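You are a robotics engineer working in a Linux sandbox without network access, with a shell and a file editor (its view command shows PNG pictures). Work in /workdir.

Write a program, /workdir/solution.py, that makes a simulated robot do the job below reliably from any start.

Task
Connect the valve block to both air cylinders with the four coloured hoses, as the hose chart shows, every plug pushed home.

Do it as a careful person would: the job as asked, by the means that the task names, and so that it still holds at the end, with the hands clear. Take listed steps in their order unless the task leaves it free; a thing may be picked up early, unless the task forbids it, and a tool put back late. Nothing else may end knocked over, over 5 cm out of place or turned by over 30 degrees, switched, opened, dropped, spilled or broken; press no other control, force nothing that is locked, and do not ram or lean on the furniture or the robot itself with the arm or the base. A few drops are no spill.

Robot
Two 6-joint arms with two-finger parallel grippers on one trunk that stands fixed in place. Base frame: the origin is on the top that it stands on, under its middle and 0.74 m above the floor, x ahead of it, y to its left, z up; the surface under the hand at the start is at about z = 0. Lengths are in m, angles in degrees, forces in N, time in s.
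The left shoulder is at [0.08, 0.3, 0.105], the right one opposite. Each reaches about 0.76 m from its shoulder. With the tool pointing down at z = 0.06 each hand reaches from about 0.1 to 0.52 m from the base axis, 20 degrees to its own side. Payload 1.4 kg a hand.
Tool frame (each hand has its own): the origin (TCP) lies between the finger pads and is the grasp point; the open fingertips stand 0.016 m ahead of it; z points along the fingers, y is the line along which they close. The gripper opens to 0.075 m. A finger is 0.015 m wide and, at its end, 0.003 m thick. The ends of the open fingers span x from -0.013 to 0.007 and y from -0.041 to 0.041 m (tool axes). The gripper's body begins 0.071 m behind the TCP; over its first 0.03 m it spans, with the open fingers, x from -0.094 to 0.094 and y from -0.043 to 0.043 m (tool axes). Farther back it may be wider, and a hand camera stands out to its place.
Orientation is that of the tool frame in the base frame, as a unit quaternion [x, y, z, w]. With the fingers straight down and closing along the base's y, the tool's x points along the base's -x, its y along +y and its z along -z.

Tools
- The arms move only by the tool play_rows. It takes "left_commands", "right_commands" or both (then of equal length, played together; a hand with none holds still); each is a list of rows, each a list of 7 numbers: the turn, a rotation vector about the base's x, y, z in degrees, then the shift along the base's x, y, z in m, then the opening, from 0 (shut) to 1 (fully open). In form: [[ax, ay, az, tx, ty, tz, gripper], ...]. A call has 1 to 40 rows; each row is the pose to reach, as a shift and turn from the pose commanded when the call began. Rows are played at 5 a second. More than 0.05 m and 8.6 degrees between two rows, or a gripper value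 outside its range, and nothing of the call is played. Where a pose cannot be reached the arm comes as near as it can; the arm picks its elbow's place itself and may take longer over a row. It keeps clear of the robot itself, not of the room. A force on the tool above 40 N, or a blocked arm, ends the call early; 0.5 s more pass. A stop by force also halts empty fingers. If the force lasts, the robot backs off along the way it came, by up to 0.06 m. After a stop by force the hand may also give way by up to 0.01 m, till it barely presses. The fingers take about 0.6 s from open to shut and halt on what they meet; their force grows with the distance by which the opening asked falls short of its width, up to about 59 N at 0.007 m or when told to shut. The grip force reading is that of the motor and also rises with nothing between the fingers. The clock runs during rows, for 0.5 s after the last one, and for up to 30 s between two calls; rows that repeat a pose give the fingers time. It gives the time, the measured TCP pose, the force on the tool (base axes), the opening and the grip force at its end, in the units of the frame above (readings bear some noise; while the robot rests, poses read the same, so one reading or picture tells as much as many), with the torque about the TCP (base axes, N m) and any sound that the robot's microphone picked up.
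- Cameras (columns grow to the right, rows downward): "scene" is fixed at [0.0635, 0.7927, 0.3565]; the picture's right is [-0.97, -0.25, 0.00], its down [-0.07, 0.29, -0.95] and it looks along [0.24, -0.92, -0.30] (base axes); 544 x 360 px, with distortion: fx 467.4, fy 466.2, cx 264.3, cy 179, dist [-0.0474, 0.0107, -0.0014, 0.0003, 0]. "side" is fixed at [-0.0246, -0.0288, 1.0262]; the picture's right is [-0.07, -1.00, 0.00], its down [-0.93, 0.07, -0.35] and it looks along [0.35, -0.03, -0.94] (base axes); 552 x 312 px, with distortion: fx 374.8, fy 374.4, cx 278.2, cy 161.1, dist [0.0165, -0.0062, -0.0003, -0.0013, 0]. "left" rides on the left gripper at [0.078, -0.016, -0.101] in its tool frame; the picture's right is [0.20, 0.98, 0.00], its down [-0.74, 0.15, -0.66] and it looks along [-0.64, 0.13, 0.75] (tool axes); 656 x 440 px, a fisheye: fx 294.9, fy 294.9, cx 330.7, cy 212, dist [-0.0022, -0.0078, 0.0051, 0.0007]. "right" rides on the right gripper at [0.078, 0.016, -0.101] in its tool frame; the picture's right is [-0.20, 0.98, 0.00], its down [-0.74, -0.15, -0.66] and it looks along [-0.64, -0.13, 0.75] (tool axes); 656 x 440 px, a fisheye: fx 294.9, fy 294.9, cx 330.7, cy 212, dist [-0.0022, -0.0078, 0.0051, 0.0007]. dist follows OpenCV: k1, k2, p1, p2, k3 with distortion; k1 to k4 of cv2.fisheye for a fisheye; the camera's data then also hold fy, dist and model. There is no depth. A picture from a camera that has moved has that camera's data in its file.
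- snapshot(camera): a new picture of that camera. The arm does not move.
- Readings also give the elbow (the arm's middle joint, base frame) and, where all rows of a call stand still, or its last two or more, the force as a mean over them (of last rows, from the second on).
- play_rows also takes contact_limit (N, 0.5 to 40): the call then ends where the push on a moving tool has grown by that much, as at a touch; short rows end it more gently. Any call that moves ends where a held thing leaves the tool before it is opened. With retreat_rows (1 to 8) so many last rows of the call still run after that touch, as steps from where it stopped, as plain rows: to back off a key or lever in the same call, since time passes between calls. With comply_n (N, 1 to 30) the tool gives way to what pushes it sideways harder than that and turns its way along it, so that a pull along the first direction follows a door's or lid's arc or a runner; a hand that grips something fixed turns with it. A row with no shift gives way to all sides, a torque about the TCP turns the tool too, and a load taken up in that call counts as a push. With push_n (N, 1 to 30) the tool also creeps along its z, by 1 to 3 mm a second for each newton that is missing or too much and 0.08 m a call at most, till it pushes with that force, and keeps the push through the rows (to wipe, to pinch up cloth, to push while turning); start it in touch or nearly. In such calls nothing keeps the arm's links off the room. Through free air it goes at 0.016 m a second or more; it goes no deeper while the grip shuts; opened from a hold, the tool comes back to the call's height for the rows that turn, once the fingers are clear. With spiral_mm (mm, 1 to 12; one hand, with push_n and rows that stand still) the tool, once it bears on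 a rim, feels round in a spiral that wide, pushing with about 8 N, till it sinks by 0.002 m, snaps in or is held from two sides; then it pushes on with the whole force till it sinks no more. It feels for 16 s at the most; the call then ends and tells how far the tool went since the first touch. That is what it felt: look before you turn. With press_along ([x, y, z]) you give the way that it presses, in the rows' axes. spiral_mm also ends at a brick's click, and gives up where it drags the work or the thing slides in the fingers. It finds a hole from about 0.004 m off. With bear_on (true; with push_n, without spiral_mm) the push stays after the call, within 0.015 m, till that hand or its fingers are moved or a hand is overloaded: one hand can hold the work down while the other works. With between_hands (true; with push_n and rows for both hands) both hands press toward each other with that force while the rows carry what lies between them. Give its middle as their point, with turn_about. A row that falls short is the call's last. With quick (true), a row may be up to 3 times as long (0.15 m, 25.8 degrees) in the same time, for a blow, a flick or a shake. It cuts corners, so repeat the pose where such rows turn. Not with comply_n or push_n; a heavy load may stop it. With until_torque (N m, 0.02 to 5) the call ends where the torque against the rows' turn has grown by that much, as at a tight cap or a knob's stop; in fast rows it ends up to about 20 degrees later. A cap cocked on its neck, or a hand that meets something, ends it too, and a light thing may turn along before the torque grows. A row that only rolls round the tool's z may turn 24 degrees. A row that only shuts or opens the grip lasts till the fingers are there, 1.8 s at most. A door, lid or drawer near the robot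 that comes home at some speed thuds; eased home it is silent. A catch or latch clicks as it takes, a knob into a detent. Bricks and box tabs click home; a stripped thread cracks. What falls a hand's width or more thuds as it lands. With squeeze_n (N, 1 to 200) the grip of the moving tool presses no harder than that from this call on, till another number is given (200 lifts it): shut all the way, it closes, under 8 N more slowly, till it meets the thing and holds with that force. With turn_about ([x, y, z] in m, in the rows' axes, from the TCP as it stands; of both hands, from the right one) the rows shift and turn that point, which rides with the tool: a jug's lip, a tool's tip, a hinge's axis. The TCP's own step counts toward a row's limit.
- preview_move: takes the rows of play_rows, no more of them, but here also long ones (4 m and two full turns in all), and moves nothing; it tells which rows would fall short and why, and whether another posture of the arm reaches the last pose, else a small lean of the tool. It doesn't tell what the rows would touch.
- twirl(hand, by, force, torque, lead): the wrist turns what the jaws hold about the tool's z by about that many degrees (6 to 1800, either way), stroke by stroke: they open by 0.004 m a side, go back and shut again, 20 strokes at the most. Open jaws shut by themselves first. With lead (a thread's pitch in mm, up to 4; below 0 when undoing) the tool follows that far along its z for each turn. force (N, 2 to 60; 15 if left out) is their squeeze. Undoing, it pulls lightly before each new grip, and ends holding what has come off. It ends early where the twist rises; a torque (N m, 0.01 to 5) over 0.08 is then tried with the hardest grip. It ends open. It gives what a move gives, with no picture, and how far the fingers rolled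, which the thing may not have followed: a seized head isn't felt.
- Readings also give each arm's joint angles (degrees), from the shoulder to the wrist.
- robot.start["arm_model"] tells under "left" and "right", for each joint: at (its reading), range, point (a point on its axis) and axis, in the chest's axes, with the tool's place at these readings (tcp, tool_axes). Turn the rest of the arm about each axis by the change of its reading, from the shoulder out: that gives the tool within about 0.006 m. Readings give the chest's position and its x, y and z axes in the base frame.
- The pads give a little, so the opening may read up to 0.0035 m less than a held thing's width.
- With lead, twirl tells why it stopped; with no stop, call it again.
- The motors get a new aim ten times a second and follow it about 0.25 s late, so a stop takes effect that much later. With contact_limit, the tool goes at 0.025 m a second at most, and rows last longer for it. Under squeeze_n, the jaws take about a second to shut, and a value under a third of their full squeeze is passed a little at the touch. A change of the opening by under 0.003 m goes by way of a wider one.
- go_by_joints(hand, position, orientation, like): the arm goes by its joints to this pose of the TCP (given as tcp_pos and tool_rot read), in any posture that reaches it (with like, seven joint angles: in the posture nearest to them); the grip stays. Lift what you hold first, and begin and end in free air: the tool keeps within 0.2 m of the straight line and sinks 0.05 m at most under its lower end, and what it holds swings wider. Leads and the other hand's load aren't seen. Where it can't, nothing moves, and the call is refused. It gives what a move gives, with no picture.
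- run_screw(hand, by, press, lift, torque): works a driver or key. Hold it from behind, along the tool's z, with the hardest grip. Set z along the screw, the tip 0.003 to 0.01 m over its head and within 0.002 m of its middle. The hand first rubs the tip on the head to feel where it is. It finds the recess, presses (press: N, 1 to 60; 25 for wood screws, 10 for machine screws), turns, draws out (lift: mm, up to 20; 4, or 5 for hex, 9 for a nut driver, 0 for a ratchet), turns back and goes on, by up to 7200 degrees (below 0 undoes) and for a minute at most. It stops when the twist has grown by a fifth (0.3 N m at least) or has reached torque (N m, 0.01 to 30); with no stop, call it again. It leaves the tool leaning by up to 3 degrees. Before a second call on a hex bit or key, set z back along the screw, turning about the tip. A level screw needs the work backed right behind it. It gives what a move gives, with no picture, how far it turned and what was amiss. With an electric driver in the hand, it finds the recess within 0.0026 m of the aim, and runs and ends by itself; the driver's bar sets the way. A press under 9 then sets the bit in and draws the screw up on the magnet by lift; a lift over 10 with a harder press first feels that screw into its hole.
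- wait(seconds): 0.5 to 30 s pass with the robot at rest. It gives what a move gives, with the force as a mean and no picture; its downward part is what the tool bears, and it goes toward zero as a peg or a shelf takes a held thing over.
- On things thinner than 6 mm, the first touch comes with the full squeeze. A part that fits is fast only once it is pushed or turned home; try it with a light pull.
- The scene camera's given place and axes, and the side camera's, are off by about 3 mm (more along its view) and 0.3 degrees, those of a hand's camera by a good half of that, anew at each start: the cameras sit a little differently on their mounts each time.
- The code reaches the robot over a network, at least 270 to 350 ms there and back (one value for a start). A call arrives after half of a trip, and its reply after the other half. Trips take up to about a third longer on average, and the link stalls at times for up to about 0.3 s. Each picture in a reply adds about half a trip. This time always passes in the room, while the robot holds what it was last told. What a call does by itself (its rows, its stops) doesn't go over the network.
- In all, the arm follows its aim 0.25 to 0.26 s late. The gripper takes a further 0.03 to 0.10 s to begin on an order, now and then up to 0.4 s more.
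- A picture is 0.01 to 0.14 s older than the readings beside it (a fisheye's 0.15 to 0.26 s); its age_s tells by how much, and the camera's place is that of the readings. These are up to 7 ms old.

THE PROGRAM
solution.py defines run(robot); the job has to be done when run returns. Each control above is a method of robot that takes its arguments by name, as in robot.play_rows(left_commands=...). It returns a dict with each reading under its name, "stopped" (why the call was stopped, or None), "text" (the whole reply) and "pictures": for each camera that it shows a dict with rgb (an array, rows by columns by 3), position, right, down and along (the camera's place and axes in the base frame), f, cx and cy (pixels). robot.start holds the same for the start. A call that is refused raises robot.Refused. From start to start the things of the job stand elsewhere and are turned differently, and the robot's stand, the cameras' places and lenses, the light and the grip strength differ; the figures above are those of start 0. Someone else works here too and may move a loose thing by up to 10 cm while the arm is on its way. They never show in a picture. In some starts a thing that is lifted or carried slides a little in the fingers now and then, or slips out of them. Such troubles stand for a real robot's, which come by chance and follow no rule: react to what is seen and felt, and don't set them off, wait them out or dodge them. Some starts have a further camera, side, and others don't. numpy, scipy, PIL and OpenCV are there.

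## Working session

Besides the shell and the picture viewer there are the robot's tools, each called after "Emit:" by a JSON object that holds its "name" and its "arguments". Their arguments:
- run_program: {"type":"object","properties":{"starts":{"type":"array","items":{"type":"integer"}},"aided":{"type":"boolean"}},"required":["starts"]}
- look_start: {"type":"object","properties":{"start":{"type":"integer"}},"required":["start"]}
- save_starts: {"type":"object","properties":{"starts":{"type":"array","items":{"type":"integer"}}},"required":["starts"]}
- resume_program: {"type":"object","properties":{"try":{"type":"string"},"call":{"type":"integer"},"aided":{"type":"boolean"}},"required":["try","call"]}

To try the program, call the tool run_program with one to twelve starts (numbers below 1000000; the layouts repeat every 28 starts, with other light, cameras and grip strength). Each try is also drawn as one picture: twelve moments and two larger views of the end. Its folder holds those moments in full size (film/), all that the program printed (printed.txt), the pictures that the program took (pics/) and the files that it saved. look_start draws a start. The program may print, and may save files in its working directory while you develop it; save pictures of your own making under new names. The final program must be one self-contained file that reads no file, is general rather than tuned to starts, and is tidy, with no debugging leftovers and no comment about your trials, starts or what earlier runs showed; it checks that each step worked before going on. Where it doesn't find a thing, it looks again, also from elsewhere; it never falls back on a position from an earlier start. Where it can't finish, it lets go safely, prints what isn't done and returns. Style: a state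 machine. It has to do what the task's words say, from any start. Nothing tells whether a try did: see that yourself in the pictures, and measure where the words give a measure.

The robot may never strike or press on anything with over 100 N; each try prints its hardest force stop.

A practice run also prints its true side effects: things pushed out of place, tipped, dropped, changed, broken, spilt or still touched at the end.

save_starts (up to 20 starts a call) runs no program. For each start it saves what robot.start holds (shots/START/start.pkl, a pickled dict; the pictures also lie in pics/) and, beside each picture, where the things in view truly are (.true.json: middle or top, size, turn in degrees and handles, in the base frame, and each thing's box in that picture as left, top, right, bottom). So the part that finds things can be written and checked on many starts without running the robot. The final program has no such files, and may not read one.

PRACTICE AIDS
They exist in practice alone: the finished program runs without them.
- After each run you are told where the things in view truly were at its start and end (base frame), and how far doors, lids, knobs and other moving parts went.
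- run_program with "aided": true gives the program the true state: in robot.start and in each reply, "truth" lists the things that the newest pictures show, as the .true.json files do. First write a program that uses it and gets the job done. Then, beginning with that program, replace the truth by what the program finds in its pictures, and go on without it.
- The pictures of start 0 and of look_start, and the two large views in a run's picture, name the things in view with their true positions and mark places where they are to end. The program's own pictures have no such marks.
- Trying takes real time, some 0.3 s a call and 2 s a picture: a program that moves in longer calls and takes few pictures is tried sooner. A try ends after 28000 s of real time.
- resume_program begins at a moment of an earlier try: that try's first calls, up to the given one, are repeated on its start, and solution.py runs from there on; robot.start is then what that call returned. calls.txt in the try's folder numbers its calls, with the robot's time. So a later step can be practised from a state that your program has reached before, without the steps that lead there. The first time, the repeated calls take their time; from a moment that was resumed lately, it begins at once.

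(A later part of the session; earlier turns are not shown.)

```bash
cd /workdir && ls && ls src dev && wc -l src/*.py && cat dev/build.sh && cat src/a_geom.py src/b_view.py
```

```text
dev
pics
runs
shots
solution.py
src
start0
dev:
__pycache__
arm.py
ba0.pkl
ba0.py
base.py
build.sh
cam.py
ck_a0.pkl
ck_a1.pkl
ck_a2.pkl
col.py
crop.py
data.py
det.py
e1.py
fing.py
hooks.py
kin.py
mkset.py
mont.py
poses.pkl
poses2.pkl
sag.py
set.pkl
show.py
side0.png
side12.png
side24.png
sol.py
t1.py
t2.py
t3.py
t4.py
t5.py
tri.py
trk.py
v1.py
v2.py
v3.py
v4.py
z.png
zoom.py

src:
a_geom.py
b_view.py
c_plate.py
d_plug.py
e_arm.py
g_job.py
  139 src/a_geom.py
  117 src/b_view.py
  149 src/c_plate.py
  151 src/d_plug.py
  183 src/e_arm.py
   47 src/g_job.py
  786 total
#!/bin/bash
cd /workdir/src; cat [a-z]_*.py > /workdir/dev/sol.py
"""Connects the valve block to both air cylinders with four hoses, as the hose chart shows.

All task poses are in the plate's frame: the origin is on the table under the middle of the
row of port mouths, x points into the ports, y to the left, z up. The hand cameras see the
plate in nearly every picture, and a Kalman filter turns that into each arm's true pose.
"""
import cv2
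import numpy as np
from scipy.spatial.transform import Rotation

X, Y, Z = np.eye(3)
DEG = np.pi / 180
SIDES = ("left", "right")

# The test plate.
PORT_Y = {"A": 0.225, "B": 0.145, "1": 0.054, "2": 0.018,
          "3": -0.018, "4": -0.054, "C": -0.145, "D": -0.225}
PORT_Z = 0.036
BORE_RADIUS = 0.00345
FACE_X, BACK_X = 0.0097, 0.054
FOOT_Z, TOP_Z = 0.0066, 0.0654

# The plugs: a coloured sleeve with a metal tip ahead and a nut behind. Hues are relative to grey.
SLEEVE_RADIUS, SLEEVE_HALF, TIP_END = 0.0075, 0.015, 0.027
HUES = {"red": (0.91, -0.43, -0.48), "yellow": (0.44, 0.2, -0.64), "blue": (-0.32, -0.04, 0.36)}
COLOURS = (*HUES, "black")

# The gripper.
FULL_OPENING = 0.075
FINGER = np.array([[8, 0, 17], [8, 3, 17], [-6, 0, 17], [-6, 3, 17], [8, 6, -18], [-19, 0, -1],
                   [-38, 0, -26], [8, 23, -50], [8, 24, -72], [-46, 0, -52], [8, 0, -72],
                   [-46, 0, -72]]) / 1000


# ---------------------------------------------------------------- geometry

def turn(vector):
    return cv2.Rodrigues(np.asarray(vector, float))[0]


def turn_vector(matrix):
    return Rotation.from_matrix(matrix).as_rotvec()


def nearest_turn(matrix):
    left, _, right = np.linalg.svd(matrix)
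    return left @ right


def unit(vector):
    return vector / (np.linalg.norm(vector, axis=-1, keepdims=True) + 1e-12)


def wrap(angle):
    return (angle + np.pi) % (2 * np.pi) - np.pi


def heading(yaw, pitch=0.0):
    """Unit vector with this yaw that rises by this pitch."""
    return np.array([np.cos(yaw) * np.cos(pitch), np.sin(yaw) * np.cos(pitch), np.sin(pitch)])


def tool_turn(yaw, lean):
    """Fingers down, closing across the heading, their tips leaning forward along it."""
    return turn(Z * yaw) @ turn(-Y * lean) @ np.diag([-1.0, 1.0, -1.0])


class Pose:
    def __init__(self, R, p):
        self.R, self.p = R, np.asarray(p, float)

    def __matmul__(self, other):
        return Pose(self.R @ other.R, self.R @ other.p + self.p)

    def inverse(self):
        return Pose(self.R.T, -self.R.T @ self.p)

    def apply(self, points):
        return np.asarray(points) @ self.R.T + self.p

    def local(self, points):
        return (np.asarray(points) - self.p) @ self.R

    def moved(self, step):
        """This pose turned about its own origin by step[:3] and shifted by step[3:]."""
        return Pose(turn(step[:3]) @ self.R, self.p + step[3:])

    def shifted(self, shift):
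        return Pose(self.R, self.p + shift)

    def step_from(self, other):
        return np.r_[turn_vector(self.R @ other.R.T), self.p - other.p]


class Chain:
    """Kinematics of one arm in the base frame."""

    def __init__(self, start, side):
        model = start["arm_model"][side]
        chest = Pose(np.array(start["chest axes"]).T, start["chest position"])
        self.used = [i for i, axis in enumerate(model["axis"]) if np.linalg.norm(axis) > 0.5]
        self.axes = unit(np.array(model["axis"])[self.used] @ chest.R.T)
        self.points = chest.apply(np.array(model["point"])[self.used])
        self.home = np.radians(model["at"])[self.used]
        self.range = np.radians(model["range"])[self.used]
        self.tool = chest @ Pose(nearest_turn(np.array(model["tool_axes"]).T), model["tcp"])

    def forward(self, q):
        """The tool's pose and its Jacobian (turn, then shift)."""
        link, axes, points = Pose(np.eye(3), np.zeros(3)), [], []
        for axis, point, angle in zip(self.axes, self.points, q - self.home):
            axes.append(link.R @ axis)
            points.append(link.apply(point))
            R = turn(axis * angle)
            link = link @ Pose(R, point - R @ point)
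        tool, axes = link @ self.tool, np.array(axes)
        return tool, np.vstack([axes.T, np.cross(axes, tool.p - np.array(points)).T])

    def solve(self, goal, seed):
        q = np.array(seed, float)
        for _ in range(30):
            tool, J = self.forward(q)
            error = goal.step_from(tool)
            if np.abs(error).max() < 1e-5:
                return q
            step = np.linalg.solve(J.T @ J + 1e-6 * np.eye(6), J.T @ error)
            q += step * min(1.0, 0.4 / np.abs(step).max())
        return None

    def torques(self, q, force, point):
        """Joint torques that exert this force (base axes) at this point of the tool's frame."""
        tool, J = self.forward(q)
        return J.T @ np.r_[np.cross(tool.R @ point, force), force]

    def margin(self, q):
        """The least angle by which a joint is clear of its end."""
        if q is None:
            return -np.pi
        return min((q - self.range[:, 0]).min(), (self.range[:, 1] - q).min())


# ---------------------------------------------------------------- pictures

def camera_pose(picture):
    axes = np.array([picture["right"], picture["down"], picture["along"]]).T
    return Pose(nearest_turn(axes), picture["position"])


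def sample(image, pixels):
    """Bilinear samples of an image at an array of pixels of any shape."""
    shape, count = pixels.shape[:-1], int(np.prod(pixels.shape[:-1]))
    grid = np.zeros((count // 1024 + 1, 1024, 2), np.float32)
    grid.reshape(-1, 2)[:count] = pixels.reshape(-1, 2)
    values = cv2.remap(image, grid, None, cv2.INTER_LINEAR)
    return values.reshape((-1,) + image.shape[2:])[:count].reshape(shape + image.shape[2:])


def disc(radius):
    return cv2.getStructuringElement(cv2.MORPH_ELLIPSE, (2 * radius + 1, 2 * radius + 1))


class View:
    """One picture of a hand's fisheye camera, with the gripper masked out."""

    def __init__(self, picture, mount, opening):
        self.rgb = picture["rgb"].astype(np.float32)
        self.focal = np.array([picture["f"], picture.get("fy", picture["f"])], np.float32)
        self.centre = np.array([picture["cx"], picture["cy"]], np.float32)
        self.dist = [float(k) for k in picture["dist"]]
        self.size = np.array(self.rgb.shape[1::-1])
        self.mount, self.opening = mount, opening
        self.camera = None
        self.anchored = False
        self.hidden = self.gripper_mask()
        self.free = (cv2.dilate(self.hidden, disc(5)) == 0).astype(np.float32)
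        self.grey = self.rgb @ np.float32([0.45, 0.45, 0.1])
        self.gradients = {}

    def pixel(self, points):
        """Pixels of points in the camera's frame."""
        radius = np.hypot(points[..., 0], points[..., 1]) + 1e-9
        angle = np.arctan2(radius, points[..., 2])
        scale = angle * self.stretch(angle) / radius
        return points[..., :2] * scale[..., None] * self.focal + self.centre

    def stretch(self, angle):
        k, square = self.dist, angle * angle
        return 1 + square * (k[0] + square * (k[1] + square * (k[2] + square * k[3])))

    def ray(self, pixels):
        flat = (np.asarray(pixels, float) - self.centre) / self.focal
        radius = np.linalg.norm(flat, axis=-1, keepdims=True) + 1e-9
        angle = radius
        for _ in range(4):
            angle = radius / self.stretch(angle)
        return np.concatenate([flat * np.sin(angle) / radius, np.cos(angle)], -1)

    def project(self, points, camera=None):
        return self.pixel((camera or self.camera).local(points))

    def slopes(self, points, camera):
        """How the pixels of points change as the points shift: shape (n, 2, 3)."""
        here = self.project(points, camera)
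        return np.stack([self.project(points + 1e-5 * e, camera) - here for e in (X, Y, Z)], -1) / 1e-5

    def fill_hull(self, mask, points, camera):
        pixels = self.project(points, camera).round().astype(np.int32)
        cv2.fillConvexPoly(mask, cv2.convexHull(pixels), 1)

    def gripper_mask(self):
        mask = np.zeros(self.rgb.shape[:2], np.uint8)
        for sign in (-1, 1):
            self.fill_hull(mask, (FINGER + Y * self.opening / 2) * [1, sign, 1], self.mount)
        body = [[x, y, z] for x in (-0.04, 0.012) for y in np.linspace(-0.044, 0.044, 5)
                for z in (-0.064, -0.11)]
        self.fill_hull(mask, np.array(body), self.mount)
        rows, columns = np.indices(mask.shape)
        mask[np.hypot(columns - self.centre[0], rows - self.centre[1]) > self.size[0] / 2 - 3] = 1
        mask[[0, -1]] = mask[:, [0, -1]] = 1
        return mask

    def is_free(self, pixels):
        return sample(self.free, pixels) > 0.5

    def gradient(self, blur):
        """Brightness gradient as a share of the brightness around, so that shade doesn't matter."""
        if blur not in self.gradients:
            smooth = cv2.GaussianBlur(self.grey, (0, 0), blur)
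            level = 8 * (cv2.GaussianBlur(self.grey, (0, 0), blur + 3) + 12)
            self.gradients[blur] = np.dstack([cv2.Sobel(smooth, -1, 1, 0) / level,
                                              cv2.Sobel(smooth, -1, 0, 1) / level])
        return self.gradients[blur]


def best_edges(strength, offsets, floor):
    """Per row of edge strengths along a normal: the offset of the best peak and its weight."""
    inner = strength[:, 1:-1]
    peak = (inner >= strength[:, :-2]) & (inner > strength[:, 2:]) & (inner > floor)
    score = peak * np.minimum(inner, 6 * floor) * np.exp(-0.72 * (offsets[1:-1] / offsets[-1]) ** 2)
    k, rows = score.argmax(1) + 1, np.arange(len(strength))
    before, top, after = strength[rows, k - 1], strength[rows, k], strength[rows, k + 1]
    fraction = 0.5 * (before - after) / np.minimum(before - 2 * top + after, -1e-9)
    found = score.max(1) > 0
    offset = offsets[k] + fraction * (offsets[1] - offsets[0])
    return np.where(found, offset, 0), found * np.clip(top / (3 * floor), 0, 1)


def robust_step(J, offset, weight, prior_info, prior_error, reach, noise):
    """The step that takes model edges onto found ones, with its information and residuals."""
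    step = np.zeros(J.shape[1])
    for k in range(6):
        scale = max(0.7, 0.5 * reach * 0.75 ** k)
        w = weight / (1 + ((offset - J @ step) / scale) ** 2) ** 2 / noise ** 2
        info = (J.T * w) @ J + prior_info
        step = np.linalg.solve(info, (J.T * w) @ offset - prior_info @ prior_error)
    return step, info, offset - J @ step
```

```bash
cd /workdir && cat src/c_plate.py src/d_plug.py
```

```text
# ---------------------------------------------------------------- the test plate

def port_mouth(port):
    return np.array([0.0, PORT_Y[port], PORT_Z])


class PlateFit:
    def __init__(self, camera, info=None, count=0, share=0.0):
        self.camera, self.info, self.count, self.share = camera, info, count, share
        self.quality = count * share


class Plate:
    """Edge model of the plate: dark end caps and solenoids, white labels and port bores."""

    def __init__(self):
        self.edges, self.boxes = [], []
        for port, y in PORT_Y.items():
            for angle in np.arange(12) * 30 * DEG:
                out = Y * np.cos(angle) + Z * np.sin(angle)
                self.add_edge(port_mouth(port) + out * BORE_RADIUS, np.cross(X, out), out, -X, port=port)
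            if port.isalpha():
                self.add_dark_box([FACE_X, y - 0.0122, FOOT_Z], [BACK_X, y + 0.0122, TOP_Z], (8, 5, 10))
                self.add_label(np.array([FACE_X, y, 0.05605]), Y * 0.0083, Z * 0.0077)
                self.boxes.append(([0.001, y - 0.009, PORT_Z - 0.009], [FACE_X, y + 0.009, PORT_Z + 0.009]))
        for low, high in ((0.0066, 0.066), (-0.066, -0.0066)):
            self.add_dark_box([0.0285, low, TOP_Z], [0.0518, high, 0.0823], (4, 12, 4))
        for left, right in ("AB", "CD"):
            self.boxes.append(([0.014, PORT_Y[right], 0.012], [0.05, PORT_Y[left], 0.06]))
        self.boxes.append(([FACE_X, -0.074, FOOT_Z], [BACK_X, 0.074, TOP_Z]))
        self.point, self.along, self.bright, self.face, self.other_face, self.port = (
            np.array(column) for column in zip(*self.edges))
        self.outline = self.other_face.any(1)
        self.low, self.high = (np.array(corners) for corners in zip(*self.boxes))

    def add_edge(self, point, along, bright, face, other_face=(0, 0, 0), port=""):
        self.edges.append((point, along, bright, face, other_face, port))

    def add_label(self, middle, half_width, half_height):
        for out, along in ((half_width, half_height), (half_height, half_width)):
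            for sign in (-1, 1):
                for share in (-0.6, -0.2, 0.2, 0.6):
                    self.add_edge(middle + sign * out + share * along, unit(along), -sign * unit(out), -X)

    def add_dark_box(self, low, high, counts):
        self.boxes.append((low, high))
        middle, half = np.add(low, high) / 2, np.subtract(high, low) / 2
        for a, count in enumerate(counts):
            along, first, second = np.roll(np.eye(3), -a, 0)
            for face in (first, -first):
                for other in (second, -second):
                    for share in np.linspace(-1, 1, count + 2)[1:-1]:
                        self.add_edge(middle + half * (face + other + share * along),
                                      along, face + other, face, other)

    def covers(self, points, eye):
        """Whether a part of the plate lies between each point and the eye."""
        way = (eye - points)[:, None] + 1e-9
        a, b = (self.low + 6e-4 - points[:, None]) / way, (self.high - 6e-4 - points[:, None]) / way
        enter, leave = np.minimum(a, b).max(2), np.maximum(a, b).min(2)
        return ((leave > enter) & (leave > 0)).any(1)

    def visible(self, view, camera, taken=()):
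        """Indices, pixels and dark-to-bright normals of the edges that face this camera."""
        to_eye = unit(camera.p - self.point)
        first, second = (to_eye * self.face).sum(1), (to_eye * self.other_face).sum(1)
        outline = (first * second < 0) & (np.abs(first) > 0.03) & (np.abs(second) > 0.03)
        index = np.flatnonzero(np.where(self.outline, outline, first > 0.25) & ~np.isin(self.port, list(taken)))
        index = index[~self.covers(self.point[index], camera.p)]
        pixels = view.project(self.point[index], camera)
        along = view.project(self.point[index] + 1e-4 * self.along[index], camera) - pixels
        bright = view.project(self.point[index] + 1e-4 * self.bright[index], camera) - pixels
        normals = unit(along[:, ::-1] * [1, -1])
        return index, pixels, normals * np.sign((normals * bright).sum(1, keepdims=True))

    def camera_slopes(self, view, camera, index):
        slopes = view.slopes(self.point[index], camera)
        return np.concatenate([np.cross(slopes, (self.point[index] - camera.p)[:, None]), -slopes], -1)

    def refine(self, view, camera, prior, prior_info, taken):
        for reach in (8, 5, 3, 2, 2):
            index, pixels, normals = self.visible(view, camera, taken)
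            free = view.is_free(pixels)
            if free.sum() < 30:
                return PlateFit(camera)
            index, pixels, normals = index[free], pixels[free], normals[free]
            offsets = np.arange(-reach, reach + 0.01, 0.5)
            line = pixels[:, None] + offsets[:, None] * normals[:, None]
            strength = (sample(view.gradient(0.7), line) * normals[:, None]).sum(-1)
            offset, weight = best_edges(strength, offsets, 0.035)
            J = np.einsum("nk,nkj->nj", normals, self.camera_slopes(view, camera, index))
            step, info, residual = robust_step(J, offset, weight, prior_info, camera.step_from(prior), reach, 0.9)
            camera = camera.moved(step)
        good = (weight > 0) & (np.abs(residual) < 1)
        return PlateFit(camera, info, good.sum(), good.mean())

    def likely_turns(self, view, camera, span, count=3):
        """The camera, turned by up to span, in the ways that best lay the model on the picture."""
        index, pixels, normals = self.visible(view, camera)
        inside = np.flatnonzero((np.abs(pixels - view.centre) < view.size / 2 + 20).all(1))[::2]
        if len(inside) < 10:
            return []
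        J = self.camera_slopes(view, camera, index[inside])[:, :, :3] @ camera.R
        fine, coarse = (np.linspace(-span, span, 2 * int(span / (step * DEG)) + 3) for step in (0.6, 1.4))
        turns = np.stack(np.meshgrid(fine, fine, coarse), -1).reshape(-1, 3)
        found = sample(view.gradient(2.0) * view.free[..., None],
                       pixels[inside] + np.einsum("nkj,gj->gnk", J, turns))
        score = np.clip((found * normals[inside]).sum(-1), -0.03, 0.08).sum(1)
        cameras = []
        for _ in range(count):
            best = turns[score.argmax()]
            cameras.append(Pose(camera.R @ turn(best), camera.p))
            score[np.linalg.norm((turns - best) * [1, 1, 0.4], axis=1) < 1.5 * DEG] = -np.inf
        return cameras

    def locate(self, view, prior, covariance, taken=()):
        """The camera's pose near a prior one."""
        info = np.linalg.inv(covariance)
        fit = self.refine(view, prior, prior, info, taken)
        if fit.share > 0.8:
            return fit
        span = np.clip(2.5 * np.sqrt(np.diag(covariance)[:3].max()), 2.5 * DEG, 8 * DEG)
        others = [self.refine(view, camera, prior, info, taken) for camera in self.likely_turns(view, prior, span)]
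        return max([fit] + others, key=lambda f: f.quality)

    def search(self, view, read_camera):
        """The camera's pose in the plate's frame, wherever the plate stands ahead of the robot."""
        gradient = view.gradient(3.5) * view.free[..., None]
        grid = np.stack(np.meshgrid(np.arange(0.3, 0.64, 0.01), np.arange(-0.3, 0.3, 0.007), 0.0), -1).reshape(-1, 3)
        guesses = []
        for tilt in np.array([-4, 0, 4]) * DEG:
            camera = Pose(read_camera.R @ turn(X * tilt), read_camera.p)
            origins = camera.local(grid).astype(np.float32)
            for yaw in np.arange(-66, 67, 3) * DEG:
                middle = Pose(turn(Z * yaw), grid.mean(0)).inverse() @ camera
                index, _, normals = self.visible(view, middle)
                few = np.flatnonzero(self.outline[index])[::5]
                points = origins[:, None] + (self.point[index[few]] @ middle.R).astype(np.float32)
                score = np.clip((sample(gradient, view.pixel(points)) * normals[few]).sum(-1), -0.02, 0.05).sum(1)
                guesses.append((score.max(), Pose(turn(Z * yaw), grid[score.argmax()]).inverse() @ camera))
        covariance = np.diag([2 * DEG] * 3 + [0.03] * 3) ** 2
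        best = PlateFit(None)
        for _, camera in sorted(guesses, key=lambda guess: -guess[0])[:12]:
            best = max(best, self.locate(view, camera, covariance), key=lambda f: f.quality)
            if best.share > 0.85 and best.count > 120:
                break
        return best


# ---------------------------------------------------------------- plugs

def table_colour(view):
    """The colour that the bare table has, or would have, at each pixel."""
    small = cv2.resize(np.log(view.rgb + 6), None, fx=0.25, fy=0.25, interpolation=cv2.INTER_AREA)
    pixels = np.dstack(np.indices(small.shape[:2])[::-1]) * 4 + 1.5
    rays = view.ray(pixels) @ view.camera.R.T
    distance = view.camera.p[2] / np.maximum(-rays[..., 2], 1e-3)
    table = view.is_free(pixels) & (view.camera.p[0] + rays[..., 0] * distance < -0.003) & (distance < 0.8)
    usual = np.median(small[table] if table.sum() > 50 else small[view.is_free(pixels)], 0)
    grey = table & (np.ptp(small - usual, axis=-1) < 0.15)
    bare = grey
    for _ in range(3):
        weight = bare.astype(np.float32)
        colour = cv2.GaussianBlur(small * weight[..., None], (0, 0), 5) + 1e-3 * usual
        colour /= cv2.GaussianBlur(weight, (0, 0), 5)[..., None] + 1e-3
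        bare = grey & ((small - colour).mean(-1) > -0.1)
    return np.exp(cv2.resize(colour, tuple(view.size.tolist())))


def colour_maps(ratio):
    """From colours as a ratio to grey: how much of each hose colour each one is, 0 to 1."""
    level = ratio.mean(-1)
    tint = ratio / level[..., None] - 1
    strength = np.linalg.norm(tint, axis=-1) + 1e-6
    maps = {}
    for name, hue in HUES.items():
        along = tint @ unit(np.float32(hue))
        maps[name] = np.clip(along / np.linalg.norm(hue), 0, 1) * np.clip((along / strength - 0.8) / 0.1, 0, 1)
    maps["black"] = np.clip(-np.log(level) - 0.15, 0, 1.3) * np.clip((0.27 - strength) / 0.1, 0, 1)
    return {name: values.astype(np.float32) for name, values in maps.items()}


def plug_pose(centre, yaw, pitch=0.0):
    """A plug's frame: the origin in the middle of its sleeve, x toward its tip."""
    return Pose(turn(Z * yaw) @ turn(-Y * pitch), centre)


def yaw_of(pose):
    return np.arctan2(pose.R[1, 0], pose.R[0, 0])


# Per point of a sleeve's outline: its place along the axis (-1 to 1) and its angle round it.
OUTLINE = np.array([(t, a) for t in np.linspace(-0.8, 0.8, 7) for a in (0, 180)]
                   + [(1, a) for a in (35, 55, 75, 105, 125, 145)] + [(-1, a) for a in (25, 40, 140, 155)])


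def sleeve_outline(centres, axes, eye):
    """For sleeves seen from the eye: points on their outlines, and the way out at each."""
    along, angle = OUTLINE[:, :1], OUTLINE[:, 1:] * DEG
    centres, axes = centres[..., None, :], axes[..., None, :]
    to_eye = unit(eye - centres)
    facing = (axes * to_eye).sum(-1, keepdims=True) + 1e-6
    side = unit(np.cross(axes, to_eye))
    bulge = -np.sign(along * facing) * unit(to_eye - facing * axes)
    points = centres + SLEEVE_HALF * along * axes + SLEEVE_RADIUS * (np.cos(angle) * side + np.sin(angle) * bulge)
    outward = np.cos(angle) * np.abs(facing) * side + np.sin(angle) * along * unit(axes - facing * to_eye)
    return points, unit(outward)


class Plug:
    def __init__(self, colour, pose, score):
        self.colour, self.pose, self.score = colour, pose, score
        self.place, self.yaw = pose.p, yaw_of(pose)


class Table:
    """What one view shows of the plugs and hoses on the table."""

    STEP = 0.002
    GRID = np.stack(np.meshgrid(np.arange(-0.45, 0.0, STEP), np.arange(-0.55, 0.55, STEP), SLEEVE_RADIUS,
                                indexing="ij"), -1)[:, :, 0].astype(np.float32)

    def __init__(self, view, seated):
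        self.view = view
        self.maps = colour_maps((view.rgb + 6) / table_colour(view))
        covered = np.zeros(view.free.shape, np.uint8)
        corners = np.array([[x, y, z] for x in (-0.032, 0.002) for y in (-0.009, 0.009) for z in (-0.009, 0.009)])
        for port in seated:
            view.fill_hull(covered, port_mouth(port) + corners, view.camera)
        self.open = view.free * (1 - covered)

    def amount(self, colour, points):
        """How much of the colour shows at each point, and whether the point is in view."""
        pixels = self.view.project(points)
        seen = sample(self.open, pixels) > 0.5
        return sample(self.maps[colour], pixels) * seen, seen

    def sleeve_score(self, colour, centres, axes):
        """How well sleeves at these places are filled with the colour, and stand out by it."""
        points, outward = sleeve_outline(centres, axes, self.view.camera.p)
        inside, seen = self.amount(colour, points - 0.002 * outward)
        outside, seen_outside = self.amount(colour, points + 0.002 * outward)
        core = self.amount(colour, points - 0.0055 * outward)[0]
        contrast = np.where(seen & seen_outside, np.minimum(inside - outside, 0.55), -0.2) / 0.55
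        return contrast.mean(-1) * np.minimum(core / 0.75, 1).mean(-1) ** 2

    def hose_score(self, colour, centres, axes):
        """How surely hoses leave these sleeves at their rear ends."""
        back, aside = np.meshgrid(np.linspace(0.029, 0.05, 6), np.linspace(-0.1, 0.1, 5), indexing="ij")
        way = aside[..., None] * np.cross(Z, axes)[..., None, None, :] - axes[..., None, None, :]
        amount, seen = self.amount(colour, centres[..., None, None, :] + back[..., None] * way - 0.001 * Z)
        return np.where(seen.mean(-1) > 0.7, np.minimum(amount.max(-1) / 0.6, 1), 0.5).mean(-1)

    def fit(self, colour, pose):
        view, prior = self.view, pose
        info = np.diag(np.r_[2 * DEG, 2 * DEG, 4 * DEG, 0.002, 0.002, 0.0007] ** -2.0)
        for reach in (0.002, 0.0015):
            points, outward = sleeve_outline(pose.p, pose.R[:, 0], view.camera.p)
            slopes = view.slopes(points, view.camera)
            out = np.einsum("nkj,nj->nk", slopes, outward)
            reach = max(1.5, reach * np.linalg.norm(out, axis=1).mean())
            offsets = np.linspace(-reach, reach, 25)
            line = view.project(points)[:, None] + offsets[:, None] * unit(out)[:, None]
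            strength = sample(self.maps[colour], line - unit(out)[:, None]) \
                - sample(self.maps[colour], line + unit(out)[:, None])
            offset, weight = best_edges(strength * (sample(self.open, line) > 0.5), offsets, 0.1)
            along = np.einsum("nk,nkj->nj", unit(out), slopes)
            J = np.c_[np.cross(points - pose.p, along), along]
            pose = pose.moved(robust_step(J, offset, weight, info, pose.step_from(prior), reach, 0.8)[0])
        return plug_pose(np.r_[pose.p[:2], SLEEVE_RADIUS], yaw_of(pose))

    def plugs(self):
        pixels = self.view.project(self.GRID)
        to_eye = self.view.camera.p - self.GRID
        distance = np.linalg.norm(to_eye, axis=-1)
        seen = (sample(self.open, pixels) * (distance < 0.45) * (to_eye[..., 2] > 0.42 * distance)).astype(np.float32)
        found = []
        for colour in COLOURS:
            flat = sample(self.maps[colour], pixels) * seen
            thick = cv2.GaussianBlur(flat, (0, 0), 2.2)
            peaks = (thick > 0.5) & (thick >= cv2.dilate(thick, disc(3))) & (cv2.blur(flat, (27, 27)) < 0.45)
            plugs = [self.plug_at(colour, centre) for centre in self.GRID[peaks][np.argsort(-thick[peaks])[:30]]]
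            for plug in sorted(filter(None, plugs), key=lambda p: -p.score):
                if all(np.linalg.norm(plug.place - p.place) > 0.013 for p in found if p.colour == colour):
                    found.append(plug)
        return found

    def plug_at(self, colour, centre):
        yaw = 0.0
        for turns, shift in ((np.arange(30) * 12, 0.009), (np.linspace(-9, 9, 7), 0.003)):
            yaws, ahead, aside = np.meshgrid(yaw + turns * DEG, np.linspace(-1, 1, 7), np.linspace(-0.3, 0.3, 3))
            axes = np.c_[np.cos(yaws.ravel()), np.sin(yaws.ravel()), np.zeros(yaws.size)]
            centres = centre + shift * (ahead.reshape(-1, 1) * axes + aside.reshape(-1, 1) * np.cross(Z, axes))
            scores = self.sleeve_score(colour, centres, axes) * (2 + self.hose_score(colour, centres, axes)) / 3
            centre, yaw, score = centres[scores.argmax()], yaws.ravel()[scores.argmax()], scores.max()
            if score < 0.25:
                return None
        return Plug(colour, self.fit(colour, plug_pose(centre, yaw)), score) if score > 0.35 else None
```

```bash
cd /workdir && cat src/e_arm.py src/g_job.py && cat dev/hooks.py && cat solution.py
```

```text
# ---------------------------------------------------------------- arms

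class Calibration:
    """Kalman filter over the plate's place and each arm's joint and camera errors."""

    PARTS = ("offset", "slack", "sag", "play", "mount")
    PLAY = np.array([0.08, 0.1, 0.12, 0.25, 0.2, 0.2]) * DEG

    def __init__(self):
        mean, spread = np.zeros((2, len(self.PARTS), 6))
        mean[1:3] = np.radians([[-0.08, 0, 0, 0, 0, 0], [0, -2, -1, -1.5, 0, 0]])
        spread[:3] = np.radians([[0.8, 0.6, 0.5, 3, 3, 3], [0.08] + [0.12] * 5, [0, 1.3, 1.5, 4, 4, 0]])
        spread[3:] = self.PLAY, [0.2 * DEG] * 3 + [0.0015] * 3
        self.state = np.r_[np.zeros(4), mean.ravel(), mean.ravel()]
        self.covariance = np.diag(np.r_[0.04, 0.04, 0.003, 6 * DEG, spread.ravel(), spread.ravel()] ** 2)

    def part(self, side, name):
        first = 4 + 6 * (len(self.PARTS) * SIDES.index(side) + self.PARTS.index(name))
        return slice(first, first + 6)

    def plate(self, state=None):
        state = self.state if state is None else state
        return Pose(turn(Z * state[3]), state[:3])

    def place_plate(self, pose):
        self.state[:4] = *pose.p[:2], 0.0, np.arctan2(pose.R[1, 0], pose.R[0, 0])

    def joint_error(self, arm, q, state=None):
        state = self.state if state is None else state
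        offset, slack, sag, play = (state[self.part(arm.side, name)] for name in self.PARTS[:4])
        return offset + slack * arm.way + sag * arm.chain.torques(q, Z, -0.12 * Z) + play

    def tool(self, arm, q, state=None):
        true_q = q + self.joint_error(arm, q, state)
        return self.plate(state).inverse() @ arm.chain.forward(true_q)[0]

    def mount(self, arm, state=None):
        state = self.state if state is None else state
        return arm.nominal_mount.moved(state[self.part(arm.side, "mount")])

    def predict(self, arm):
        """The camera's pose, its slopes against the state, and its covariance."""
        camera = self.tool(arm, arm.q) @ self.mount(arm)
        G = np.zeros((6, len(self.state)))
        for k in np.r_[:4, self.part(arm.side, "offset").start:self.part(arm.side, "mount").stop]:
            state = self.state.copy()
            state[k] += 1e-5
            G[:, k] = (self.tool(arm, arm.q, state) @ self.mount(arm, state)).step_from(camera) / 1e-5
        noise = np.diag([0.05 * DEG] * 3 + [0.0002] * 3) ** 2
        return camera, G, G @ self.covariance @ G.T + noise

    def correct(self, arm, fit):
        before = self.state.copy()
        for _ in range(2):
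            camera, G, covariance = self.predict(arm)
            gain = self.covariance @ G.T @ np.linalg.inv(covariance)
            self.state = before + gain @ (fit.camera.step_from(camera) + G @ (self.state - before))
        self.covariance -= gain @ (covariance - np.linalg.inv(fit.info)) @ gain.T

    def loosen(self, side, travel):
        """The play that the last picture showed fades as the joints move on."""
        play = self.part(side, "play")
        keep = np.ones(len(self.state))
        keep[play] = np.exp(-np.abs(travel) / (12 * DEG))
        self.state *= keep
        self.covariance *= np.outer(keep, keep)
        self.covariance[play, play] += np.diag((1 - keep[play] ** 2) * self.PLAY ** 2)


class Friction:
    """Per joint, the lead of the command over the joint: bias + band * way of the last motion."""

    def __init__(self):
        self.state = np.c_[np.zeros(6), [0.25, 0.75, 0.7, 0.7, 0.6, 0.4]] * DEG
        self.covariance = np.tile(np.diag([0.3 * DEG, 0.3 * DEG]) ** 2, (6, 1, 1))

    def lead(self, way):
        return self.state[:, 0] + self.state[:, 1] * way

    def learn(self, lead, way, moved):
        self.covariance += np.diag([0.05 * DEG, 0.02 * DEG]) ** 2
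        for j in np.flatnonzero(moved & (np.abs(way) > 0.99)):
            h = np.array([1.0, way[j]])
            gain = self.covariance[j] @ h / (h @ self.covariance[j] @ h + (0.06 * DEG) ** 2)
            self.state[j] += gain * (lead[j] - h @ self.state[j])
            self.covariance[j] -= np.outer(gain, h @ self.covariance[j])


class OutOfReach(Exception):
    pass


class Arm:
    def __init__(self, robot, side, calibration):
        self.robot, self.side, self.calibration = robot, side, calibration
        self.chain = Chain(robot.start, side)
        self.q = self.chain.home
        self.read(robot.start)
        self.nominal_mount = self.read_tool.inverse() @ camera_pose(robot.start["pictures"][side])
        self.command = self.read_tool
        self.aim = self.opening
        self.way = np.zeros(6)
        self.friction = Friction()

    def read(self, reply):
        turned = Rotation.from_quat(reply[self.side + "_tool_rot"]).as_matrix()
        self.read_tool = Pose(turned, reply[self.side + "_tcp_pos"])
        seed = np.radians(reply[self.side + "_joint angles"])[self.chain.used]
        q = self.chain.solve(self.read_tool, seed)
        self.q = seed if q is None else q
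        self.opening = reply[self.side + "_gripper_width"]
        self.force = np.array(reply[self.side + "_ft_force"])
        self.reply = reply

    @property
    def tool(self):
        return self.calibration.tool(self, self.q)

    @property
    def mount(self):
        return self.calibration.mount(self)

    def joints(self, tool, seed=None):
        """The joint readings that put the tool at this pose of the plate's frame, or None."""
        q = self.chain.solve(self.calibration.plate() @ tool, self.q if seed is None else seed)
        if q is None:
            return None
        return q - self.calibration.joint_error(self, q - self.calibration.joint_error(self, q))

    def line(self, goal, speed, start=None, seed=None):
        """Joint readings, one a row, that ease the tool along a straight line at this top speed."""
        start = start or self.tool
        step = goal.step_from(start)
        length = max(np.linalg.norm(step[3:]), 0.15 * np.linalg.norm(step[:3]))
        count = int(np.ceil(1.5 * length / (0.2 * speed))) + 1
        path, q = [], self.q if seed is None else seed
        for share in np.arange(1, count + 1) / count:
            q = self.joints(start.moved(step * share ** 2 * (3 - 2 * share)), q)
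            if self.chain.margin(q) < 2 * DEG:
                raise OutOfReach
            path.append(q)
        return path

    def play(self, path, opening=None, push=None, rest=1, free=True, **options):
        """Takes the joints through these readings, leading each one by its friction."""
        if opening is not None:
            self.aim = opening
        before, last, poses = self.q, self.q, []
        for k, q in enumerate(path):
            self.way = np.clip(self.way + (q - last) / (0.03 * DEG), -1, 1)
            commanded = q + self.friction.lead(self.way) + (0 if push is None else push[k])
            poses.append(self.chain.forward(commanded)[0])
            last = q
        poses += (poses[-1:] or [self.command]) * rest
        while poses:
            part, poses = poses[:40], poses[40:]
            steps = [pose.step_from(self.command) for pose in part]
            rows = [[*np.degrees(s[:3]).tolist(), *s[3:].tolist(), min(1.0, self.aim / FULL_OPENING)] for s in steps]
            self.read(self.robot.play_rows(**{self.side + "_commands": rows}, **options))
            self.command = part[-1]
            if self.reply["stopped"]:
                self.command, free = self.read_tool, False
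                break
        self.calibration.loosen(self.side, self.q - before)
        if path and free:
            self.friction.learn(commanded - self.q, self.way, np.abs(self.q - before) > 0.08 * DEG)

    def swing(self, goal, opening=None):
        """Goes to these joint readings through free air."""
        there = self.chain.forward(goal)[0].step_from(self.read_tool)
        length = max(np.linalg.norm(there[3:]), 0.25 * np.abs(goal - self.q).max())
        count = int(length / 0.016) + 3
        shares = np.arange(1, count + 1) / count
        self.play([self.q + (goal - self.q) * s ** 2 * (3 - 2 * s) for s in shares], opening)

    def move(self, goal, speed=0.1, **options):
        self.play(self.line(goal, speed), **options)

    def snapshot(self):
        picture = self.robot.snapshot(camera=self.side)["pictures"][self.side]
        return View(picture, self.mount, self.opening)


# ---------------------------------------------------------------- the job

class Job:
    def __init__(self, robot):
        self.robot = robot
        self.plate = Plate()
        self.calibration = Calibration()
        self.arms = {side: Arm(robot, side, self.calibration) for side in SIDES}
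        self.plugged = {}

    def anchor(self, arm, view):
        prediction = self.calibration.predict(arm)
        fit = self.plate.locate(view, prediction[0], prediction[2], self.plugged)
        view.anchored = fit.share > 0.6 and fit.count > 50
        if view.anchored:
            self.calibration.correct(arm, fit)
        view.camera = fit.camera if view.anchored else prediction[0]
        view.fit, view.prediction = fit, prediction
        return view

    def look(self, arm):
        return self.anchor(arm, arm.snapshot())

    def to_base_pose(self, arm, place, yaw, lean, opening=None):
        sign = 1 if arm.side == "left" else -1
        goal = Pose(tool_turn(sign * yaw * DEG, lean * DEG), np.multiply(place, [1, sign, 1]))
        arm.swing(arm.chain.solve(goal, arm.q), opening)

    def park(self, arm):
        self.to_base_pose(arm, (0.22, 0.36, 0.19), 0, 18, 0.03)

    def find_plate(self, arm, first):
        for place, yaw, lean in (((0.22, 0.12, 0.17), -10, 14), ((0.2, 0.2, 0.18), -35, 18), ((0.2, 0.05, 0.18), -20, 18)):
            self.to_base_pose(arm, place, yaw, lean, FULL_OPENING)
            view = arm.snapshot()
            read_camera = arm.read_tool @ arm.nominal_mount
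            fit = self.plate.search(view, read_camera)
            if fit.share > 0.78 and fit.count > 100:
                if first:
                    self.calibration.place_plate(read_camera @ fit.camera.inverse())
                camera, _, covariance = self.calibration.predict(arm)
                self.calibration.correct(arm, self.plate.refine(view, fit.camera, camera, np.linalg.inv(covariance), ()))
                return self.anchor(arm, view)
            print('no plate', fit.share, fit.count); self.anchor(arm, view) if 0 else None
        return None
import pickle, time, numpy as np, sol
from sol import *
np.set_printoptions(suppress=True,linewidth=220)
LOG=[]
import builtins
say=builtins.print
def print(*a):
    with open('dbg.txt','a') as f: say(*a,file=f)
class Spy:
    def __init__(s,robot): s.r=robot; s.start=robot.start; s.Refused=robot.Refused; s.truth=robot.start.get('truth'); s.n=0; s.pic=None
    def __getattr__(s,k):
        f=getattr(s.r,k)
        def g(**kw):
            r=f(**kw); s.n+=1
            if r.get('truth'): s.truth=r['truth']
            if k=='snapshot': s.pic=r['pictures'][kw['camera']]
            else:
                extra=[l for l in r['text'].split('\n') if not any(l.startswith(k) for k in ('t:','left_','right_','chest','head pan'))]
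                if extra or r['stopped']: print('   ##',s.n,r['t'],r['stopped'],extra)
            return r
        return g
def mm(v): return (np.asarray(v)*1000).round(1)
def dg(v): return np.degrees(v).round(2)
_anchor=Job.anchor
def anchor(s,arm,view,*a,**k):
    _anchor(s,arm,view,*a,**k); d=view.fit.camera.step_from(view.prediction[0])
    print('  look',len(LOG),arm.side,view.fit.count,round(view.fit.share,2),'innov',dg(d[:3]),mm(d[3:]))
    LOG.append(dict(side=arm.side,pic=s.robot.pic,mount=view.mount,opening=view.opening,camera=view.camera,anchored=view.anchored,q=arm.q.copy(),way=arm.way.copy(),truth=s.robot.truth,plate=s.calibration.plate(),tool=arm.tool,info=view.fit.info-np.linalg.inv(view.prediction[2]) if view.anchored else None,call=s.robot.n,tag=getattr(s,'tag',None)))
    return view
Job.anchor=anchor
def save(): pickle.dump(LOG,open('log.pkl','wb'))
def checkpoint(job,name,**extra):
    r=job.robot; job.robot=None
    for a in job.arms.values(): a.robot=None
    pickle.dump((job,r.n,r.truth,extra),open('/workdir/dev/ck_%s.pkl'%name,'wb')); job.robot=r
    for a in job.arms.values(): a.robot=r
    print('CHECKPOINT',name,'call',r.n)
def restore(robot,name):
    job,n,truth,extra=pickle.load(open('/workdir/dev/ck_%s.pkl'%name,'rb')); job.robot=robot; robot.n=n; robot.truth=truth
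    for a in job.arms.values(): a.robot=robot
    return job,extra
def true_plugs(job,colour=None):
    P=job.calibration.plate(); yaw=job.calibration.state[3]
    return [(t['name'].split()[0],P.local(np.array(t['centre'])),wrap(np.radians(t['yaw']+90)-yaw),t['tilt']) for t in job.robot.truth if 'plug' in t['name'] and (colour is None or t['name'].startswith(colour))]
import sys; sys.path.insert(0,'/workdir/dev')
from hooks import *
def run(robot):
    robot=Spy(robot); job=Job(robot); rng=np.random.default_rng(int(robot.start['left_tcp_pos'][0]*1e4))
    job.park(job.arms['right']); first=True
    for side,cols in (('left',('yellow','blue')),('right',('black','red','black'))):
        arm=job.arms[side]; job.tag='find'; t=time.process_time()
        ok=job.find_plate(arm,first); print(side,bool(ok),job.calibration.state[:4].round(3),round(time.process_time()-t,1))
        if ok:
            first=False; job.tag='survey'; seen={}
            for place,yaw,lean in (((0.18,0.2,0.18),-15,15),((0.24,0.3,0.18),5,15)):
                job.to_base_pose(arm,place,yaw,lean,0.028); job.look(arm)
                for c,p,h,t in true_plugs(job): seen[c,round(p[1],2)]=(c,p,h)
            job.tag='hover'; done=[]
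            for col in cols:
                for c,p,h in rng.permutation(np.array([v for v in seen.values() if v[0]==col and not any(np.linalg.norm(v[1]-d)<0.02 for d in done)]+[(None,)*3],object)):
                    if c is None: continue
                    q=arm.joints(Pose(tool_turn(h,22*DEG),p*[1,1,0]+Z*0.095))
                    if arm.chain.margin(q)>4*DEG: arm.swing(q); job.look(arm); done.append(p); break
        job.park(arm)
    save()
```

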